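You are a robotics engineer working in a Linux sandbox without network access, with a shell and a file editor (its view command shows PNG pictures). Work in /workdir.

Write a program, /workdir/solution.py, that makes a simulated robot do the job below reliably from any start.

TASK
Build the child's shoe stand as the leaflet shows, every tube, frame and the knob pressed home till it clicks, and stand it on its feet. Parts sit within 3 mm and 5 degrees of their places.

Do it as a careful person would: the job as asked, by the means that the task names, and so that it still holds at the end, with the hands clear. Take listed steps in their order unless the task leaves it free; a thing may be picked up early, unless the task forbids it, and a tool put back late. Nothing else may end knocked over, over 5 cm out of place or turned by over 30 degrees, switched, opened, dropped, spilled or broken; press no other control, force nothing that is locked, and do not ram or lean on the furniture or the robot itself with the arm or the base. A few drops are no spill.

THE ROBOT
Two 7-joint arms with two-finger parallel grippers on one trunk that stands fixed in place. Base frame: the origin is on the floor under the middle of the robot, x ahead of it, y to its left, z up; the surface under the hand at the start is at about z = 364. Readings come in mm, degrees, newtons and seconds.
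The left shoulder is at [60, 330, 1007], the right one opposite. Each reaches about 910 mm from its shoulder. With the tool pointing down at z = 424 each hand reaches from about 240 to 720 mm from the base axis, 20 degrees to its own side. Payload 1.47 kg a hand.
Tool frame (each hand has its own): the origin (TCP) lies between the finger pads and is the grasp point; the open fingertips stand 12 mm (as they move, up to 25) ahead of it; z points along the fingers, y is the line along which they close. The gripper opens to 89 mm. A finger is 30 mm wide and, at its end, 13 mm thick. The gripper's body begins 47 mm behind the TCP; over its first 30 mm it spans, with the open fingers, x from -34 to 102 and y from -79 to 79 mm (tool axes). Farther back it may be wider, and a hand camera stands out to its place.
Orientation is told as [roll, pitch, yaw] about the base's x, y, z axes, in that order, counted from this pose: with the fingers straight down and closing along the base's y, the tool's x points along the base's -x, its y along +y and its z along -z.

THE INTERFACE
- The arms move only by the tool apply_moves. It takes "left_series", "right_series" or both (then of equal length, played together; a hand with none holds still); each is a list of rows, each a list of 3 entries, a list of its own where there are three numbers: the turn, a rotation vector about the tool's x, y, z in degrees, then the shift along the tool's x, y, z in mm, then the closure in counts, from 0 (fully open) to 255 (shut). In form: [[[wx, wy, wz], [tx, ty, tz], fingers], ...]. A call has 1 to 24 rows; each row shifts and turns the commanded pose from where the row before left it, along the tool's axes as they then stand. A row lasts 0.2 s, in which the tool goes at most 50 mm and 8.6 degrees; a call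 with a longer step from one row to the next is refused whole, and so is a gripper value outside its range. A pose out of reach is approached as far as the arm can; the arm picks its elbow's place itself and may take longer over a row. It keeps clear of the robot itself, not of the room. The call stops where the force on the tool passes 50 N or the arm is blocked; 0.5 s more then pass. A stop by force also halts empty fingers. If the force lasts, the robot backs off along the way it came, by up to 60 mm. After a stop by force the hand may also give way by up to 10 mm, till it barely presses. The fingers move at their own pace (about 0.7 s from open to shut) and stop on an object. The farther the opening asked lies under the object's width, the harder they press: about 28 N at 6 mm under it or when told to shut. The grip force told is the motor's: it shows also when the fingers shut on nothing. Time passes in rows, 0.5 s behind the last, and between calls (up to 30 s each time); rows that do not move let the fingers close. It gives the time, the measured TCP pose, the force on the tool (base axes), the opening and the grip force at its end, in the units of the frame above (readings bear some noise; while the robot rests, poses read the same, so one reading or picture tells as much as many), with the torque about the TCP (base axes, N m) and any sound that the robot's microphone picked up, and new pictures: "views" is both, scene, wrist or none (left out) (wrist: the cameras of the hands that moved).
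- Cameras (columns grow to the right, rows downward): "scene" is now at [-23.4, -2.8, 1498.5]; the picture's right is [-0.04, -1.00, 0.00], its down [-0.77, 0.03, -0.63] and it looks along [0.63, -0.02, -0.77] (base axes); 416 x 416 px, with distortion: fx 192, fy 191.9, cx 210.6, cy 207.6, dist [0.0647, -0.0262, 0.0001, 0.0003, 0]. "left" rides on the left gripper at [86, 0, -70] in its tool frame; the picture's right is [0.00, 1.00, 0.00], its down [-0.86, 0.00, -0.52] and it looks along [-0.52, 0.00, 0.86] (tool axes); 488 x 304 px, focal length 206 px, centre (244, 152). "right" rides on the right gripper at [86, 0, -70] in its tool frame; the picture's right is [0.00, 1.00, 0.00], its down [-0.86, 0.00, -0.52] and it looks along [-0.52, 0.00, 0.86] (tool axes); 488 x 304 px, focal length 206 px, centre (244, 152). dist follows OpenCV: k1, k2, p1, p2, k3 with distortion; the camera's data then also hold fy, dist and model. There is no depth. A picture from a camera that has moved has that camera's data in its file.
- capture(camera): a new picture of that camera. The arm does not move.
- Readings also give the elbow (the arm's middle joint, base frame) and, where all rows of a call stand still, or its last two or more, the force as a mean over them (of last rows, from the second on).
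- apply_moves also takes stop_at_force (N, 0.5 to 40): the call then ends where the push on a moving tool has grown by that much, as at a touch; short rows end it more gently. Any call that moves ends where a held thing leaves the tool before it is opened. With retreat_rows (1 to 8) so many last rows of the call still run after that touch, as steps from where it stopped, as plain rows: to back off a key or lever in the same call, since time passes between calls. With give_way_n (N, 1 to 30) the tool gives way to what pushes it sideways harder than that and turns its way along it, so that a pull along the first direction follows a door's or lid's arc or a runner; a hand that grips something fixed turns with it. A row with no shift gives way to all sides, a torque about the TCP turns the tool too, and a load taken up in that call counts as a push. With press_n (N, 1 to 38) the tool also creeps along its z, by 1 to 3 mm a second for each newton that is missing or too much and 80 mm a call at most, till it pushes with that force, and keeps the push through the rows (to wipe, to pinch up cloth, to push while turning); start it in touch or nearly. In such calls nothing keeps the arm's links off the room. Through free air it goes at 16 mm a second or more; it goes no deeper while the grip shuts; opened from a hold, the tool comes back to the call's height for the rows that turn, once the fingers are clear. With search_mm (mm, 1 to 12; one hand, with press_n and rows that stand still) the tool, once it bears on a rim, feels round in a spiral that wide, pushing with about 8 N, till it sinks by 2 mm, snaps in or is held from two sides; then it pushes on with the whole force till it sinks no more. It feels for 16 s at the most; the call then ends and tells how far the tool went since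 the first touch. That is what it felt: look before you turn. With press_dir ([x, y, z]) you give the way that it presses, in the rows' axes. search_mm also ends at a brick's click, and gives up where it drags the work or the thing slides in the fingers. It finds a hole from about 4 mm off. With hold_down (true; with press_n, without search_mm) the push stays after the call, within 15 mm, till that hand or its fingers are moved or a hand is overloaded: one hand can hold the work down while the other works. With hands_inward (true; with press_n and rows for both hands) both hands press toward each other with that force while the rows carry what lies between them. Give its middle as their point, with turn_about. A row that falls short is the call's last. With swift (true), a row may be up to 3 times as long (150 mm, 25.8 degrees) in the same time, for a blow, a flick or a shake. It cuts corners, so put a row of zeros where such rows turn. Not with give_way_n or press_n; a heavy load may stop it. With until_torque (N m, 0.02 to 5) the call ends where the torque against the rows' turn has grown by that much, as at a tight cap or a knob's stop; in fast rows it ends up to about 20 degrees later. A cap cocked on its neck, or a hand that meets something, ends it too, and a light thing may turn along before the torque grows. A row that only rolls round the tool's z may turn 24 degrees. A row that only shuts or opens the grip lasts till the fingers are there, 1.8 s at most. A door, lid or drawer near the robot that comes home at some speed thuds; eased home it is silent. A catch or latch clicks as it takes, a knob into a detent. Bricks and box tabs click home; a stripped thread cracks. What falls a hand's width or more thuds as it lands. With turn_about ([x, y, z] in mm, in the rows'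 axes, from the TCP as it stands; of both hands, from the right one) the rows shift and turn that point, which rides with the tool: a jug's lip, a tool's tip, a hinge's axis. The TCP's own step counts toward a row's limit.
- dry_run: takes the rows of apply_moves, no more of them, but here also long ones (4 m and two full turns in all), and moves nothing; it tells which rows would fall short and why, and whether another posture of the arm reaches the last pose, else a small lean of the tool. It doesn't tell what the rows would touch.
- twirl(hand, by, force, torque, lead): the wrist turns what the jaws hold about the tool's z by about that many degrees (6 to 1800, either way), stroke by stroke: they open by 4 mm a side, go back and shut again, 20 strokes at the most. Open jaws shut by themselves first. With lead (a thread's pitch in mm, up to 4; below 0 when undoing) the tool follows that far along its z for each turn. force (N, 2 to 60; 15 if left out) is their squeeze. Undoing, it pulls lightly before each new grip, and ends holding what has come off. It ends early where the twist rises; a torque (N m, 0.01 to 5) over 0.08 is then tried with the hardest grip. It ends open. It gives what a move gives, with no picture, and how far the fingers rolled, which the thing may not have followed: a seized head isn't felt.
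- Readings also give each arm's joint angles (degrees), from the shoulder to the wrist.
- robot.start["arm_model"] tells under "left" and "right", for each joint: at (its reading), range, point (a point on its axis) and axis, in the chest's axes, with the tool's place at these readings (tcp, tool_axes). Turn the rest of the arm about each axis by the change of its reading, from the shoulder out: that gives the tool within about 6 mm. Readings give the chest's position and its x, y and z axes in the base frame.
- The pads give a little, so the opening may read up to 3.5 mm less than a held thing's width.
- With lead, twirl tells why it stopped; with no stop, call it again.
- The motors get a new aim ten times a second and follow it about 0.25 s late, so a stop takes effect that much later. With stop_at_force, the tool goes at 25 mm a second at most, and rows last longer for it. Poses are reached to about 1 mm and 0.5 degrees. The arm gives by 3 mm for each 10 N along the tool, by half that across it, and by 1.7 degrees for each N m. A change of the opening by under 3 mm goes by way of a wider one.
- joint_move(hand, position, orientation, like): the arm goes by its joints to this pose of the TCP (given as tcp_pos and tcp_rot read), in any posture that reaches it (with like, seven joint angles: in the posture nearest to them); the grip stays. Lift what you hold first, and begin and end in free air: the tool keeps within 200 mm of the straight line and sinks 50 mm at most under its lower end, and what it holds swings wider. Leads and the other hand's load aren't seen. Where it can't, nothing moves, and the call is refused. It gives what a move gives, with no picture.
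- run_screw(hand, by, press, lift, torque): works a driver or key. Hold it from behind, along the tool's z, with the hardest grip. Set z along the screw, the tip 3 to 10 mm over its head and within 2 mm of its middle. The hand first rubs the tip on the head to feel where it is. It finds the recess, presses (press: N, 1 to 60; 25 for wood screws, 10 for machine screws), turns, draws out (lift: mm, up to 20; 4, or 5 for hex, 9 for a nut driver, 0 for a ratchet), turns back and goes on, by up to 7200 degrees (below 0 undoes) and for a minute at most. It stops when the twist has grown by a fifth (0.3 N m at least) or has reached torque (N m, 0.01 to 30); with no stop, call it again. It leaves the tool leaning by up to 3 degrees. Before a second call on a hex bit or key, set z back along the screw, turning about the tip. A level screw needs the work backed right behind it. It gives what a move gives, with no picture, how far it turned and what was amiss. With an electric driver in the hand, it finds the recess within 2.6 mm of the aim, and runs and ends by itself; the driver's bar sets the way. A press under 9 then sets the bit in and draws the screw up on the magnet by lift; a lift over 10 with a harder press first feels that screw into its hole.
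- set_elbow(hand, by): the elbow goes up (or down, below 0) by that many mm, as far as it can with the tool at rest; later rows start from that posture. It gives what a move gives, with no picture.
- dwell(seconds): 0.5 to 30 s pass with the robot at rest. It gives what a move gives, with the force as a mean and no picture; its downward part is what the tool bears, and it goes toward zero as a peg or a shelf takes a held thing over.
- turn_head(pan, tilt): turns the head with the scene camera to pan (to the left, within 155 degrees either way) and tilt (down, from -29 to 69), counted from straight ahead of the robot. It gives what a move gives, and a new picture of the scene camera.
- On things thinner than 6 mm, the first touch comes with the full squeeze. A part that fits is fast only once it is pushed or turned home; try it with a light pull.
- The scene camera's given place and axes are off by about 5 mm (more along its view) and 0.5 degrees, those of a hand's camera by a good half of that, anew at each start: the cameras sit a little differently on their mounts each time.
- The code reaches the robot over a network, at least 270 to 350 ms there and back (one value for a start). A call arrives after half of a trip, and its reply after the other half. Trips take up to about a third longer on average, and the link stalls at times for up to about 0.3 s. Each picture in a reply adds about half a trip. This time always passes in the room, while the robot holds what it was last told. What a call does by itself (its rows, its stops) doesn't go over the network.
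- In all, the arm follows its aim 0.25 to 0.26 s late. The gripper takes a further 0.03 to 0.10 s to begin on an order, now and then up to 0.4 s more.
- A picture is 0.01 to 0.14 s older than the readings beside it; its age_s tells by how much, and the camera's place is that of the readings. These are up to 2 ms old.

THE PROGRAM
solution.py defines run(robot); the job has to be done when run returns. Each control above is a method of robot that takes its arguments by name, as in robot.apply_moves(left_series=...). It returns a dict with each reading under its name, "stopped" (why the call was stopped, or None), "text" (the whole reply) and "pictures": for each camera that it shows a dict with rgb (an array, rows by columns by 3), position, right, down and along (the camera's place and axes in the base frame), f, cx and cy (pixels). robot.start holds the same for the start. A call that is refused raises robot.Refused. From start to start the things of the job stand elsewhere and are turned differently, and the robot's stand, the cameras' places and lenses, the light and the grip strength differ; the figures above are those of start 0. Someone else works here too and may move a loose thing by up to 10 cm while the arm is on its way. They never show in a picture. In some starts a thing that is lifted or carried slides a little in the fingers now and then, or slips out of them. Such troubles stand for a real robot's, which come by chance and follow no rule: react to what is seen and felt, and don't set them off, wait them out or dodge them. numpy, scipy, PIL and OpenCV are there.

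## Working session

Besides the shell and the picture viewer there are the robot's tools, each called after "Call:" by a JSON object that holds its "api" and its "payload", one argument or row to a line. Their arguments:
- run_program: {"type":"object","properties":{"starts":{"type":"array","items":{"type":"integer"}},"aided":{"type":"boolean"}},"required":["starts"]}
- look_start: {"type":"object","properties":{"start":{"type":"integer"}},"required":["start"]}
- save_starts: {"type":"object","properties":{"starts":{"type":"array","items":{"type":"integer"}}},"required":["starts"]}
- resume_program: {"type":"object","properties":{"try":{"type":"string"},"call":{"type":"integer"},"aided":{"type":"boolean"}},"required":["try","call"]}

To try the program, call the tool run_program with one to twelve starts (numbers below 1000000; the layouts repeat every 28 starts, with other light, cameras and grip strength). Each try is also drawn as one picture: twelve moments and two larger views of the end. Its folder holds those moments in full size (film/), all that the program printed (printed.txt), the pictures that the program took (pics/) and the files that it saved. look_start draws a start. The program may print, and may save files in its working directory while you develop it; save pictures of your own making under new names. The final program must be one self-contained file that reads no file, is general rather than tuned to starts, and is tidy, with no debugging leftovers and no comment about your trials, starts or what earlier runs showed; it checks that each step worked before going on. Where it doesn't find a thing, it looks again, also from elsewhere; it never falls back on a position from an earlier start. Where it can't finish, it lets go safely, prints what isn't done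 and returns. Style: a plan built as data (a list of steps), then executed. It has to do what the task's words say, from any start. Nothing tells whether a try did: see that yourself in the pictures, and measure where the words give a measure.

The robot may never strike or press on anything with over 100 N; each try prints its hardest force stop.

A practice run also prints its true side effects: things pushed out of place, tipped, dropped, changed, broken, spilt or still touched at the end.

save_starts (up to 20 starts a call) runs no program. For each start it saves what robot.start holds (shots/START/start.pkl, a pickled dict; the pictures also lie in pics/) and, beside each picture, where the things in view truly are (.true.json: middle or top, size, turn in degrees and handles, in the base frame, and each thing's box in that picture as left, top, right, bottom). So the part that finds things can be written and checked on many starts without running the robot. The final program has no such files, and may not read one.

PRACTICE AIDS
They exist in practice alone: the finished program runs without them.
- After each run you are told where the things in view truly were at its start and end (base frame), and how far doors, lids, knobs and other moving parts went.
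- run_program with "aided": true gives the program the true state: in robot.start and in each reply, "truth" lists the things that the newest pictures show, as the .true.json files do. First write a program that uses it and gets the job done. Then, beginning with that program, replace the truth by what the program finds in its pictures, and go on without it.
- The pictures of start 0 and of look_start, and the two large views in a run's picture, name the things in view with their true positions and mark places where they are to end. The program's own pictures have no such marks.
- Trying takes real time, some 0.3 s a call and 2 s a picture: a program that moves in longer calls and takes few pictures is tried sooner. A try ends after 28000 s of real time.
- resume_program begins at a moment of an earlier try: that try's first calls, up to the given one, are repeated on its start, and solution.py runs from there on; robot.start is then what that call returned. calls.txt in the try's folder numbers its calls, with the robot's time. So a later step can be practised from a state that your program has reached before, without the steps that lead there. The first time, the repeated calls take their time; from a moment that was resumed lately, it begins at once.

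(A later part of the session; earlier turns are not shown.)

```bash
cd /workdir && cat src/d_plan.py src/e_arm.py
```

```text
# ------------------------------------------------------------------ reach and room

SHOULDER = {"left": np.array([60.0, 330.0, 1007.0]), "right": np.array([60.0, -330.0, 1007.0])}
SIDE = {"left": 1, "right": -1}
WRIST_BACK, WRIST_OFFSET, WRIST_REACH = 247.0, 76.0, 638.0
UPPER_ARM, FOREARM = 298.0, 351.0
FINGER_TIP, FINGER_HALF = 24.5, 15.0


def outward(hand, place):
    """The direction from a shoulder to a place, seen from above."""
    return heading(np.asarray(place)[:2] - SHOULDER[hand][:2])


def facing(hand, tool):
    """How far the tool is turned from facing straight away from its shoulder."""
    return wrap(heading(tool[:3, 1]) + 90 - outward(hand, tool[:3, 3]))


def spare_reach(hand, tool):
    """How much farther the arm could stretch; below zero where the pose is not reached."""
    axis = tool[:3, 2]
    span = SHOULDER[hand] - (tool[:3, 3] - WRIST_BACK * axis)
    along = span @ axis
    spare = WRIST_REACH - np.hypot(along, norm(span - along * axis) - WRIST_OFFSET)
    return float(min(spare, 3 * (140 - abs(facing(hand, tool)))))


def hand_balls(opening):
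    """The gripper and wrist as balls (x, y, z, radius) in the tool frame."""
    half = opening / 2
    balls = [(0, 0, -82, 36), (0, 0, -125, 45), (0, 0, -170, 48), (0, 0, -215, 50), (0, 0, -250, 50),
             (84, 0, -76, 26), (50, 0, -85, 25)]
    for s in (1, -1):
        balls += [(x, s * (half + 5), z, 7) for x in (-9, 9) for z in (17, 2, -13)]
        balls += [(0, s * (half + 14), -30, 16), (0, s * (half / 2 + 36), -58, 20), (0, s * 26, -85, 34)]
    return np.array(balls, float)


def frame_balls(colour):
    balls = [(*(np.array(a) + t * (np.array(b) - np.array(a))), 8, 8)
             for a, b in BARS for t in np.linspace(0.02, 0.98, 12)]
    balls += [(*s, z, 13) for s in SOCKETS for z in {13, max(13, BOSS_HEIGHT[colour] - 12)}]
    return np.array(balls, float)


def tube_balls(name):
    return np.array([[0, 0, z, TUBE_WIDTH[name] / 2] for z in np.linspace(6, TUBE_LENGTH - 6, 12)])


def part_balls(name):
    if name == "knob":
        return np.array([[0, 0, 15, 15.0]])
    return tube_balls(name) if name in TUBE_WIDTH else frame_balls(name)


def box(pose, size):
    """A box that stands on the origin of the pose."""
    return pose @ rigid(None, [0, 0, size[2] / 2]), np.array(size, float) / 2


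def frame_boxes(colour, pose):
    boxes = [box(pose @ flat(*(np.add(a, b) / 2), 0, heading(np.subtract(b, a))),
                 (norm(np.subtract(b, a)), BAR, BAR_HEIGHT[colour])) for a, b in BARS]
    return boxes + [box(pose @ flat(*s, 0, 0), (25, 25, BOSS_HEIGHT[colour])) for s in SOCKETS]


def box_corners(item):
    return apply(item[0], item[1] * np.array(list(itertools.product((1, -1), repeat=3))))


def arm_balls(hand, tools):
    """The middles of balls along the wrist and the forearm, with the elbow up."""
    axes = tools[:, :3, 2]
    back = tools[:, :3, 3] - WRIST_BACK * axes
    wrist = back + WRIST_OFFSET * unit(across(SHOULDER[hand] - back, axes))
    span = wrist - SHOULDER[hand]
    length = np.minimum(np.linalg.norm(span, axis=1, keepdims=True), UPPER_ARM + FOREARM - 1)
    along = (UPPER_ARM ** 2 - FOREARM ** 2 + length ** 2) / (2 * length)
    elbow = SHOULDER[hand] + along * unit(span) \
        + 0.8 * np.sqrt(np.maximum(UPPER_ARM ** 2 - along ** 2, 0)) * unit(across(np.array([0, 0, 1.0]), unit(span)))
    return np.vstack([wrist + share * (elbow - wrist) for share in (0, 0.15, 0.3, 0.45, 0.6)])


def room(poses, balls, boxes, hand=None):
    """The least gap (40 at most) between the boxes and the balls, taken through the poses by that hand."""
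    poses = np.array(poses)
    middles = (poses[:, None, :3, :3] @ balls[None, :, :3, None])[..., 0] + poses[:, None, :3, 3]
    middles, radii = middles.reshape(-1, 3), np.tile(balls[:, 3], len(poses))
    if hand:
        arm = arm_balls(hand, poses)
        middles, radii = np.vstack([middles, arm]), np.r_[radii, np.full(len(arm), 66.0)]
    least = 40.0
    for pose, half in boxes:
        near = abs(middles[:, 2] - pose[2, 3]) < abs(pose[2, :3]) @ half + radii + least
        if near.any():
            out = abs((middles[near] - pose[:3, 3]) @ pose[:3, :3]) - half
            distance = np.sqrt((np.maximum(out, 0) ** 2).sum(1)) + np.minimum(out.max(1), 0)
            least = min(least, float((distance - radii[near]).min()))
    return least


def bar_grasp(place, direction, tilt, clearance=2.0):
    """The tool, in a frame's axes, with its fingertips astride a bar and just off the table."""
    t = np.radians(tilt)
    ahead = FINGER_TIP * np.sin(t) - FINGER_HALF * np.cos(t) * min(tilt / 35, 1)
    along = np.array([np.cos(np.radians(direction)), np.sin(np.radians(direction))])
    return tool_at([*(np.array(place) - ahead * along),
                    FINGER_TIP * np.cos(t) + FINGER_HALF * np.sin(t) + clearance], direction, tilt)


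def frame_grasps():
    """(cost, tool in the frame's axes); those near the frame's middle cost least."""
    roof = heading([110 - KNEE, -RAIL])
    bars = [(0, (35, 0), 90), (14, (-80, 0), 90), (18, (-15, RAIL), 0), (18, (-15, -RAIL), 0),
            (22, (88, 43), roof), (22, (88, -43), -roof)]
    return [(cost + abs(tilt - 22) * 0.35, bar_grasp(place, direction + back, tilt))
            for cost, place, direction in bars for back in (0, 180) for tilt in range(0, 60, 5)]


FRAME_GRASPS = frame_grasps()
BAR_OPENING, FRAME_HOVER = 32.0, 22.0
TUBE_GRIP = TUBE_LENGTH - 14        # where a tube is held, from its lower end


def carry_ways(hand, start, hover):
    """Ways for a frame from where it lies to just over its place, the simplest first."""
    high = hover[2, 3] - start[2, 3]
    for lift in (50, 170):
        up = shifted(start, z=lift)
        if lift > high:
            yield [start, up, shifted(hover, z=lift - high), hover]
            yield [start, up, flat(*hover[:2, 3], up[2, 3], yaw_of(start)), shifted(hover, z=lift - high), hover]
    for aside, x in itertools.product((SIDE[hand] * 230, SIDE[hand] * 290, SIDE[hand] * 360, -SIDE[hand] * 250), (0, -70, 60)):
        via = shifted(hover, x=x, y=aside, z=max(10, 75 - high))
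        over = shifted(hover, z=max(0, 75 - high))
        for lift in (75, 130, 35):
            up = shifted(start, z=lift)
            yield [start, up, via, over, hover]
            yield [start, up, flat(*via[:2, 3], max(up[2, 3], start[2, 3] + 75), yaw_of(start)), via, over, hover]


def plan_carry(colour, start, goal, boxes, worst=np.inf):
    """The best (hand, grasp, way of the frame) to take a frame to just over its goal, or None."""
    hover = shifted(goal, z=FRAME_HOVER)
    balls, body = hand_balls(BAR_OPENING), frame_balls(colour)
    choices = []
    for hand, (cost, grasp) in itertools.product(SIDE, FRAME_GRASPS):
        spare = min(spare_reach(hand, pose @ grasp) for pose in (start, shifted(start, z=60), goal, shifted(hover, z=20)))
        cost += 0.5 * max(0, 25 - spare)
        if spare > 0 and cost < worst:
            choices.append((cost, hand, grasp))
    ways = {hand: [[way, None, None] for way in carry_ways(hand, start, hover)] for hand in SIDE}
    for _, hand, grasp in sorted(choices, key=lambda item: item[0]):
        if room([shifted(pose, z=z) @ grasp for pose in (start, goal) for z in (0, 30, 60)], balls, boxes, hand) < 3:
            continue
        for entry in ways[hand]:
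            way, steps, free = entry
            if free is False or any(spare_reach(hand, pose @ grasp) < 0 for pose in way):
                continue
            if free is None:
                steps = entry[1] = between(way[1:], 25, 8)
                free = entry[2] = (room(between([shifted(start, z=32), way[1]], 15, 8), body, boxes) > 2
                                   and room(steps, body, boxes) > 8)
            if free and all(spare_reach(hand, pose @ grasp) >= 0 for pose in steps) \
                    and room([pose @ grasp for pose in steps], balls, boxes, hand) > 10:
                return hand, grasp, way
    return None


def lying_grasp(pose, table, along, back, tilt):
    """The tool with its fingertips astride a lying tube, so far from the tube's lower end."""
    x, y, z = apply(pose, [0, 0, along])
    return shifted(bar_grasp((x, y), heading(pose[:3, 2]) + back, tilt, max(2, z - table - 11)), z=table)


def plan_pickup(name, pose, table, boxes):
    """(hand, the tube's pose with its upper end left free, grasp, opening) for a lying tube, or None."""
    choices = []
    for hand, end, along, (back, tilt) in itertools.product(
            SIDE, (pose, pose @ rigid(turn([180, 0, 0]), [0, 0, TUBE_LENGTH])), range(6, 71, 8),
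            ((0, 0), (0, 15), (0, 30), (0, 45), (0, 55), (180, 0))):
        tool = lying_grasp(end, table, along, back, tilt)
        spare = min(spare_reach(hand, tool), spare_reach(hand, shifted(tool, z=60)))
        if spare > 5:
            cost = 0.4 * abs(tilt - 10) + 0.2 * back + 0.2 * abs(along - 55) + 0.2 * abs(facing(hand, tool)) \
                + 0.03 * abs(tool[1, 3] - SHOULDER[hand][1]) + max(0, 30 - spare)
            choices.append((cost, hand, end, (along, back, tilt), tool))
    for play, needed in ((16, 2), (9, 0), (6, -3)):
        opening = TUBE_WIDTH[name] + play
        for _, hand, end, grasp, tool in sorted(choices, key=lambda item: item[0]):
            if room([shifted(tool, z=z) for z in (0, 20, 40, 60)], hand_balls(opening), boxes, hand) > needed:
                return hand, end, grasp, opening
    return None


def plan_handover(giver, taker, held, tilt, place):
    """The giver's tool pose and the taker's grasp for passing a tube on with both arms at ease.

    The two hands close square to each other, so that between them they set the tube straight.
    """
    def strain(hand, tool):
        return norm(turn_of(inv(tool_at(place, outward(hand, place), 35)) @ tool) * [1, 1, 0.45]) ** 2

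    choices = []
    for turned, lean, roll, side in itertools.product(range(-60, 61, 15), range(30, 76, 15), range(-120, 121, 15), (90, -90)):
        tool = tool_at([0, 0, 0], outward(giver, place) + turned, lean) @ flat(0, 0, 0, roll)
        tool = shifted(tool, *(place - apply(tool @ held, [0, 0, TUBE_LENGTH / 2])))
        grasp = tool_at([0, 0, TUBE_GRIP], side, tilt)
        choices.append((strain(giver, tool) + strain(taker, tool @ held @ grasp), tool, grasp))
    return min(choices, key=lambda item: item[0])[1:]


def least_tilt(hand, places, azimuth=None, spare=25, tilts=range(25, 65, 5)):
    """The most upright tilt of the tool with which the hand reaches all the places."""
    for tilt in tilts:
        if all(spare_reach(hand, tool_at(place, outward(hand, place) if azimuth is None else azimuth, tilt)) > spare
               for place in places):
            return tilt
    return None


def find_way(hand, start, goal, balls, boxes):
    """Tool poses from start to goal, over or round whatever stands between."""
    ways = []
    sideways = [(0, 0), (0, 140 * SIDE[hand]), (0, 240 * SIDE[hand]), (0, -140 * SIDE[hand]), (-140, 0)]
    for rise, (x, y), end in itertools.product((0, 40, 80, 130, 190, 250, 320), sideways, (0, 1)):
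        top = min(start[2, 3], goal[2, 3]) + rise
        a, b = (shifted(pose, z=max(0, top - pose[2, 3])) for pose in (start, goal))
        vias = [shifted((a, b)[end], x, y, max(a[2, 3], b[2, 3]) - (a, b)[end][2, 3])] if x or y else []
        if abs(facing(hand, a) - facing(hand, b)) > 120:       # the wrist must turn by way of its middle
            place = vias[0][:3, 3] if vias else (a[:3, 3] + b[:3, 3]) / 2
            half = (facing(hand, a) + facing(hand, b)) / 2 + outward(hand, place) - heading(a[:3, 1]) - 90
            vias = [rigid(turn([0, 0, half]) @ a[:3, :3], place)]
        if vias or not end:
            way = [start, a, *vias, b, goal]
            ways.append((sum(gap(p, q)[0] for p, q in zip(way, way[1:])) + 3 * abs(x), way))
    tight = min(12, room([start, goal], balls, boxes, hand)) - 1.5
    short = min(0, spare_reach(hand, start), spare_reach(hand, goal)) - 1
    best = min(0, tight), None
    for _, way in sorted(ways, key=lambda item: item[0]):
        over = [way[1]] + between(way[1:-1], 20, 8)
        legs = between(way[:2], 20, 8) + between(way[-2:], 20, 8)
        if all(spare_reach(hand, pose) > short for pose in over) and room(legs, balls, boxes, hand) > tight:
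            free = room(over, balls, boxes, hand)
            if free > 12:
                return way[1:]
            best = max(best, (free, way[1:]), key=lambda item: item[0])
    if best[1] is None:
        raise Trouble(f"the {hand} hand has no free way")
    return best[1]


def carried(balls, pose):
    """Balls given in a part's axes, in the axes of the tool that holds it at this pose."""
    return np.c_[apply(pose, balls[:, :3]), balls[:, 3]]


STAND_LIFT = 30.0


def raising_way(base, end):
    """Poses of the blue frame as the stand is tipped over its feet, lifted, and brought upright over its place."""
    feet = apply(base, [FOOT, 0, 0])
    way = []
    for angle in np.linspace(0, 90, 19):
        share = np.interp(angle, [20, 85], [0, 1])
        place = feet + share * (end[:3, 3] - feet) + [0, 0, np.interp(angle, [30, 52], [0, STAND_LIFT])]
        way.append(rigid(blend(base, end, share)[:3, :3] @ turn([0, -angle, 0]), place) @ rigid(None, [-FOOT, 0, 0]))
    return way


# ------------------------------------------------------------------ the robot

SHUT = 255


def closure_for(opening):
    return int(np.interp(opening, [0, 36.8, 53.8, 89], [SHUT, 150, 100, 0]))


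def opening_at(closure):
    return float(np.interp(closure, [0, 100, 150, SHUT], [89, 53.8, 36.8, 0]))


class Link:
    """Passes calls to the robot and keeps its latest readings and what it heard."""

    def __init__(self, robot):
        self.robot = robot
        self.state = dict(robot.start)
        self.sounds = []

    def call(self, name, **arguments):
        try:
            reply = getattr(self.robot, name)(**arguments)
        except self.robot.Refused as refusal:
            raise Trouble(f"{name} was refused: {refusal}") from refusal
        self.state.update(reply)
        for line in reply["text"].splitlines():
            if line.startswith("heard"):
                self.sounds.append(line.partition(":")[2].strip())
        return reply

    def snaps(self):
        return sum(sound.count("snap") + sound.count("click") for sound in self.sounds)


class Load:
    """What a hand holds: its width between the pads, its pose in the tool frame, and the opening that frees it."""

    def __init__(self, name, width, pose, opening):
        self.name, self.width, self.pose, self.opening = name, width, pose, opening


class Arm:
    def __init__(self, link, name):
        self.link, self.name, self.side = link, name, SIDE[name]
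        self.eye = Eye()
        self.offset = np.zeros(3)       # the camera's data place the tool better than the readings
        self.closure = 0
        self.aim = self.pose
        self.rest = tool_at([470, self.side * 480, 1100], self.side * 20, 20)
        self.load = None

    def reading(self, what):
        return self.link.state[f"{self.name}_{what}"]

    @property
    def pose(self):
        rotation = Rotation.from_euler("xyz", self.reading("tcp_rot"), degrees=True).as_matrix()
        return rigid(rotation @ TOOL_ZERO, np.array(self.reading("tcp_pos")) + self.offset)

    @property
    def force(self):
        return np.array(self.reading("force"), float)

    @property
    def opening(self):
        return float(self.reading("opening"))

    @property
    def twist(self):
        """How far the arm is wound out of the upright plane through its shoulder."""
        return float(abs(np.array(self.reading("joint angles"))[2::2]).max())

    @property
    def strained(self):
        return self.twist > 130 or (not self.load and self.reading("joint angles")[5] < 0)

    @property
    def holds(self):
        return self.load is not None and -4.5 < self.opening - self.load.width < 4.5

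    @property
    def balls(self):
        balls = hand_balls(max(self.opening, opening_at(self.closure)))
        return np.vstack([balls, carried(part_balls(self.load.name), self.load.pose)]) if self.load else balls

    def rows(self, poses):
        steps = [inv(a) @ b for a, b in zip([self.aim] + poses, poses)]
        return [[turn_of(step).round(4).tolist(), step[:3, 3].round(3).tolist(), self.closure] for step in steps]

    def move(self, *targets, step=40.0, angle=7.5, rest=0, **options):
        """Goes through the poses. Returns why it was stopped, or None."""
        way = between([self.aim, *targets], step, angle)
        way += [way[-1]] * rest
        for first in range(0, len(way), 24):
            part = way[first:first + 24]
            reply = self.link.call("apply_moves", **{f"{self.name}_series": self.rows(part)}, **options)
            self.aim = part[-1]
            if reply["stopped"]:
                self.aim = self.pose
                return str(reply["stopped"])
        return None

    def go(self, *targets, **options):
        """A move through free air."""
        stopped = self.move(*targets, **options)
        self.aim = self.pose
        distance, turned = gap(self.pose, targets[-1])
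        if self.load and not self.holds:
            raise Trouble(f"{NAMES[self.load.name]} slipped from the fingers")
        if stopped or distance > 12 or turned > 5:
            raise Trouble(f"the {self.name} arm did not get there ({stopped or 'out of reach'})")

    def settle(self, target, within=0.9):
        """Goes to a pose nearby and works off what is left."""
        for _ in range(3):
            distance, turned = gap(self.pose, target)
            if distance < within and turned < 0.4:
                break
            self.aim = self.pose
            self.go(target, step=20)

    def press(self, depth, force, step=3):
        """Goes straight down till it meets this force. Returns whether it did."""
        return self.move(shifted(self.aim, z=-depth), step=step, stop_at_force=force) is not None

    def can_follow(self, *targets):
        reply = self.link.call("dry_run", **{f"{self.name}_series": self.rows(list(targets))})
        return "fall short" not in reply["text"]

    def grip(self, closure):
        self.closure = closure
        self.move(self.aim)

    def release(self, rise, straight_up=True):
        """Opens the fingers and takes them up, or back along their own line."""
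        self.grip(closure_for(self.load.opening))
        self.load = None
        self.move(shifted(self.aim, z=rise) if straight_up else self.aim @ rigid(None, [0, 0, -rise]), step=25)
        self.aim = self.pose

    def look(self):
        picture = self.link.call("capture", camera=self.name)["pictures"][self.name]
        view = View(picture, self.eye, self.opening)
        change = view.tool[:3, 3] - self.pose[:3, 3]
        if norm(self.offset + change) < 4:
            self.offset = self.offset + change
            self.aim = shifted(self.aim, *change)
        return view

    def swing(self, target):
        """Goes by the joints, into the posture with the elbow up."""
        angles = Rotation.from_matrix(target[:3, :3] @ TOOL_ZERO).as_euler("xyz", degrees=True)
        base = -self.side * outward(self.name, target[:3, 3])
        self.link.call("joint_move", hand=self.name, position=(target[:3, 3] - self.offset).tolist(),
                       orientation=angles.tolist(), like=[base, 0, 0, 100, 0, 70, 0])
        self.aim = self.pose
```

```bash
cd /workdir && cat src/f_bench.py
```

```text
# ------------------------------------------------------------------ what is on the table

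FRAMES = ("blue", "white", "red")
END_FOR_END = flat(SOCKETS[0, 0] + SOCKETS[2, 0], 0, 0, 180)       # a frame looks much the same turned so
HOLES = (-2 * HOLE_PITCH, -HOLE_PITCH, 0.0, HOLE_PITCH, 2 * HOLE_PITCH)
ENOUGH = {"blue": 60, "white": 50, "red": 60, "left": 50, "right": 50, "knob": 12, "shelf": 40, "handrail": 40}


def kind(name):
    """The boards are named after the hand on whose side they lie."""
    return "board" if name in SIDE else name


class Bench:
    """Where the things are, as last seen."""

    def __init__(self):
        self.z = TABLE_GUESS
        self.near = self.far = self.sides = self.leaflet = None
        self.poses = {}
        self.stock = {board: dict.fromkeys(HOLES, "shelf") for board in SIDE}
        self.built = []
        self.astray = {}        # things that may lie anyhow, and about where
        self.filled = {colour: set() for colour in FRAMES}

    def seat(self, name, place):
        """The pose of a tube's lower end in a board's hole or a frame's socket."""
        if name in SIDE:
            return self.poses[name] @ flat(place, HOLE_ROW, HOLE_FLOOR, 90)
        return self.poses[name] @ flat(*SOCKETS[place], BOSS_HEIGHT[name] - SOCKET_DEPTH, 0)

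    def over(self, colour, socket):
        """Where the tool is when it holds a tube over a socket."""
        return apply(self.seat(colour, socket), [0, 0, TUBE_GRIP + 50])

    @staticmethod
    def middle(name, pose):
        return apply(pose, [0, 0, TUBE_LENGTH / 2 if name in TUBE_WIDTH else 0])

    def boxes_of(self, name):
        pose = self.poses[name]
        if name == "knob":
            return [box(pose, (KNOB_WIDTH, KNOB_WIDTH, KNOB_HEIGHT))]
        if name in TUBE_WIDTH:
            return [box(pose, (TUBE_WIDTH[name], TUBE_WIDTH[name], TUBE_LENGTH))]
        if name in SIDE:
            return [box(pose, (240, 120, BOARD_HEIGHT))] + [
                box(self.seat(name, place), (16, 16, TUBE_LENGTH)) for place in self.stock[name]]
        return frame_boxes(name, pose) + [
            box(self.seat(name, socket), (16, 16, TUBE_LENGTH)) for socket in self.filled[name]]

    def things(self, without=()):
        return [item for name in self.poses if name not in without for item in self.boxes_of(name)]

    def boxes(self, without=()):
        """All that a hand or its load must keep clear of, but for the table top."""
        if self.leaflet is None:
            return self.things(without)
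        foot = rigid(turn([0, 20, 0]), [self.far, np.mean(self.leaflet), self.z])
        return self.things(without) + [box(foot @ flat(20, 0, 0, 0), (40, np.ptp(self.leaflet), 300))]

    def table(self):
        return box(flat(self.near + 400, np.mean(self.sides), self.z - 30, 0), (800, np.ptp(self.sides), 30))

    def on_table(self, points, margin=0):
        x, y = np.asarray(points)[..., 0], np.asarray(points)[..., 1]
        return bool(((x > self.near + margin) & (y > self.sides[0] + margin) & (y < self.sides[1] - margin)).all())

    def fit(self, views, name, pose=None, freedom=None, **options):
        pose = self.poses[name] if pose is None else pose
        blockers = [box_corners(item) for item in self.things([] if name in (*SIDE, *self.built) else [name])]
        if name in self.built and lean_of(pose) > 20:
            blockers = []
        blockers = [corners for corners in blockers if corners[:, 2].max() > pose[2, 3] + 35]
        freedom = freedom or (ROUND if name == "knob" else FLAT)
        return Fit(views, kind(name), pose, freedom, blockers, **options)

    def levels(self, name):
        """The heights at which a thing may rest."""
        if name in self.built:
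            return [self.z + LEVEL[name]]
        if name == "knob":
            return [self.z + BOARD_HEIGHT, self.z]
        if name not in self.astray:
            return [self.z]
        if name in TUBE_WIDTH:
            tops = [LEVEL[colour] + BOSS_HEIGHT[colour] - 5 for colour in self.built[1:]]
        else:
            tops = [LEVEL[name] + 8] * bool(self.built)
        return [self.z + height for height in (5, BOARD_HEIGHT, *tops)]

    def guesses(self, view, name, around=None, reach=0):
        """Rough poses of a thing in a view, near a place or anywhere on the table, the best first."""
        area = (self.near - 10, self.far + 80, *self.sides) if around is None else (
            around[0] - reach, around[0] + reach, around[1] - reach, around[1] + reach)
        blockers = []
        if name in TUBE_WIDTH:
            alike = [item for other in ("white", "knob") if other in self.poses for item in self.boxes_of(other)]
            tall = [item for item in self.boxes([name]) if item[1][2] > 50]
            floor = box(flat(self.near - 200, np.mean(self.sides), self.z, 0), (400, 1400, 0))
            blockers = [box_corners(item) for item in (*alike, *tall, floor)]
        poses = []
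        for _, pose in sorted((found for z in self.levels(name) for found in search(view, kind(name), z, area, 3, blockers)),
                              key=lambda found: -found[0]):
            if name in SIDE and abs(wrap(yaw_of(pose) - yaw_of(self.poses[name]))) > 90:
                pose = pose @ flat(0, 0, 0, 180)
            if self.plausible(name, pose):
                poses.append(pose)
        return poses

    def plausible(self, name, pose):
        if name == "knob":
            over = any((abs(apply(inv(self.poses[board]), pose[:3, 3])[:2]) < [120, 60]).all() for board in SIDE)
            return over == (pose[2, 3] > self.z + 10) and all(
                room([pose], np.array([[0, 0, 0, 1.0]]), frame_boxes(colour, flat(*self.poses[colour][:2, 3], pose[2, 3] - 5, yaw_of(self.poses[colour])))) > 8
                for colour in FRAMES if colour in self.poses and colour not in self.built)
        return name not in SIDE or all(gap(pose, self.poses[other])[0] > 100 for other in SIDE if other != name)

    def spot(self, view, name, around, reach):
        """Searches one view for a thing that rests level; returns its best fit, or None."""
        fits = [self.fit([view], name, pose) for pose in self.guesses(view, name, around, reach)]
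        if name in FRAMES:
            fits += [self.fit([view], name, fit.pose @ END_FOR_END) for fit in fits]
        fits = [fit for fit in fits if fit.good(ENOUGH[name] * 1.5, 0.65)]
        return max(fits, key=lambda fit: fit.count * fit.share, default=None)

    def spot_slanted(self, views, name, around):
        """Searches several views for a thing that may lie at a slant; returns its best fit, or None."""
        def best(poses):
            fits = [self.fit(views, name, pose, FREE, spans=(12, 9, 7, 5, 3, 2)) for pose in poses]
            fits = [fit for fit in fits if name not in TUBE_WIDTH or (
                abs(lean_of(fit.pose) - 90) < 35 and room([fit.pose], tube_balls(name), [*self.boxes([name]), self.table()]) > -6)]
            return max(fits, key=lambda fit: fit.count * fit.share, default=None)

        fit = best([pose for view in views for pose in self.guesses(view, name, around, 130)[:4]])
        if fit and name in TUBE_WIDTH:
            fit = best([fit.pose @ flat(0, 0, along, 0) for along in (0, -15, 15, -35, 35, -60, 60)])
        elif fit:
            fit = best([fit.pose, fit.pose @ END_FOR_END])
        log('     slanted', *((fit.count, fit.share, six(fit.pose)) if fit else [None]))  # DEV
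        if not fit or not fit.good(ENOUGH[name] * 3, 0.74 if name in TUBE_WIDTH else 0.5):
            return None
        level = self.resting(name, fit.pose)
        if abs(apply(fit.pose, part_balls(name)[:, :3]) - apply(level, part_balls(name)[:, :3])).max() < 4:
            fit.pose = level
        return fit

    def resting(self, name, pose):
        """The pose of a thing that has come to rest level on the table under this pose."""
        if name in TUBE_WIDTH and lean_of(pose) > 45:
            return flat(*self.middle(name, pose)[:2], self.z, heading(pose[:3, 2])) @ SHAPES[name].lying
        return flat(*pose[:2, 3], self.z, yaw_of(pose))

    def update(self, view, name):
        """Corrects a thing's pose from a view; returns whether the view shows it about where it was."""
        fit = self.fit([view], name)
        log('   see', name, fit.count, fit.share, six(inv(self.poses[name]) @ fit.pose)[[0, 1, 5]])  # DEV
        enough = 25 if name in self.built and fit.share >= 0.8 else ENOUGH[name]
        if not fit.good(enough, 0.7):
            other = self.spot(view, name, self.poses[name][:3, 3], 130)
            if other and other.count > 1.15 * fit.count:
                log('   spotted', name, other.count, other.share, six(inv(self.poses[name]) @ other.pose)[[0, 1, 5]])  # DEV
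                distance, turned = gap(other.pose, self.poses[name])
                self.move(name, other.pose)
                return distance < 20 and turned < 20
        if fit.good(enough):
            self.move(name, fit.pose)
        return fit.good(enough)

    def piece(self, name):
        """The parts that are in one piece with this one."""
        return self.built if name in self.built else [name]

    def move(self, name, pose):
        for other in set(self.piece(name)) - {name}:
            self.poses[other] = pose @ inv(self.poses[name]) @ self.poses[other]
        self.poses[name] = pose

    def calibrate(self, views):
        """Finds how a hand's camera sits on its mount, and with it where the things in its views lie."""
        eye = views[0].eye
        for spans in ((9, 6, 4), (3, 2)):
            seen = {}
            for name in (*FRAMES, *SIDE):
                fits = [fit for fit in (self.fit([view], name, spans=spans) for view in views) if fit.good(80, 0.5)]
                fits = [fit for fit in fits if gap(fit.pose, fits[0].pose)[0] < 15]
                if len(fits) > 1:
                    seen[name] = fits
            if len(seen) < 2:
                raise Trouble("too little was seen to calibrate a hand's camera")

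            def poses(x):
                return [fits[0].pose @ flat(x[6 + 3 * i], x[7 + 3 * i], 0, x[8 + 3 * i])
                        for i, fits in enumerate(seen.values())]

            def errors(x):
                return np.concatenate([trace.errors(pose, trace.view.camera @ nudge(x[:6]))
                                       for pose, fits in zip(poses(x), seen.values())
                                       for fit in fits for trace in fit.traces])

            x = solve(errors, [3, 3, 3, 0.4, 0.4, 0.4] + [10, 10, 5] * len(seen))
            log('calib', six(eye.error @ nudge(x[:6])), float(np.median(abs(errors(x)))), {k: len(v) for k, v in seen.items()})  # DEV
            eye.error = eye.error @ nudge(x[:6])
            self.poses.update(zip(seen, poses(x)))

    def read_stock(self, views, board):
        """Finds the black handrail, which tells along which side of the board the tubes stand."""
        def brightness(choice):
            pose = self.poses[board] @ flat(0, 0, 0, choice[0]) @ flat(choice[1], HOLE_ROW, 0, 0)
            line = apply(pose, [[0, 0, z] for z in range(60, 141, 8)])
            values = []
            for view in views:
                pixels = view.project(line)
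                shown = view.inside(pixels) & (view.sample(view.hidden(), pixels) < 0.5)
                values += list(view.sample(view.map("grey"), pixels)[shown])
            return np.mean(values) if len(values) > 5 else np.inf

        half_turn, place = min(itertools.product((0, 180), HOLES), key=brightness)
        log('stock', board, half_turn, place, np.array([brightness(c) for c in itertools.product((0, 180), HOLES)]))  # DEV
        self.poses[board] = self.poses[board] @ flat(0, 0, 0, half_turn)
        self.stock[board] = {**dict.fromkeys(HOLES, "shelf"), place: "handrail"}

    def choose_site(self):
        """The blue frame's place: apex toward the robot, near the table's edge, clear of all else."""
        body, boxes = frame_balls("blue"), self.boxes(["blue"])
        middle = (self.poses["left"][1, 3] + self.poses["right"][1, 3]) / 2
        best = np.inf, None
        for x, y, yaw in itertools.product((0, 10, 20, 35), range(-90, 91, 10), (180, 172, 188)):
            pose = flat(self.near + 135 + x, middle + y, self.z, yaw)
            free = room([pose], body, boxes)
            cost = 3 * max(0, 22 - free) + 0.3 * x + 0.1 * abs(y) + 0.15 * abs(middle + y) + 0.8 * abs(yaw - 180)
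            if free > 3 and cost < best[0]:
                best = cost, pose
        if best[1] is None:
            raise Trouble("there is no room to build")
        return best[1]

    def free_places(self, name, close_to):
        """Where else a part could rest on the table, the nearest places first."""
        body, boxes = part_balls(name), self.boxes([name])
        middle = self.middle(name, close_to)
        attitude = shifted(self.resting(name, close_to), -middle[0], -middle[1])
        places = itertools.product(np.arange(self.near + 60, self.far - 20, 30),
                                   np.arange(self.sides[0] + 60, self.sides[1] - 60, 40), range(-180, 180, 30))
        for x, y, turned in sorted(places, key=lambda p: norm(p[:2] - middle[:2]) + 1.2 * abs(p[2])):
            pose = flat(x, y, 0, turned) @ attitude
            if self.on_table(apply(pose, body[:, :3]), 10 if name in FRAMES else 45) and room([pose], body, boxes) > 10:
                yield pose

    def standing_place(self):
        """Where the blue frame's feet go when the stand is raised, so that all its feet are clear."""
        base = self.poses["blue"]
        feet = np.array([[-w, v, 10, 10] for w in range(0, int(STAND_LENGTH) + 1, 15) for v in (-RAIL, 0, RAIL)], float)
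        boxes = self.boxes(self.built)
        x = self.near + np.clip((self.far - self.near - STAND_LENGTH) / 2 - 15, 25, 50)
        places = [flat(x, base[1, 3] + y, self.z, yaw) for y in range(-100, 101, 10) for yaw in (180, 172, 188)]
        return min(places, key=lambda pose: 3 * max(0, 20 - room([pose], feet, boxes))
                   + 0.1 * abs(pose[1, 3] - base[1, 3]) + 0.3 * abs(wrap(yaw_of(pose) - yaw_of(base))))
```

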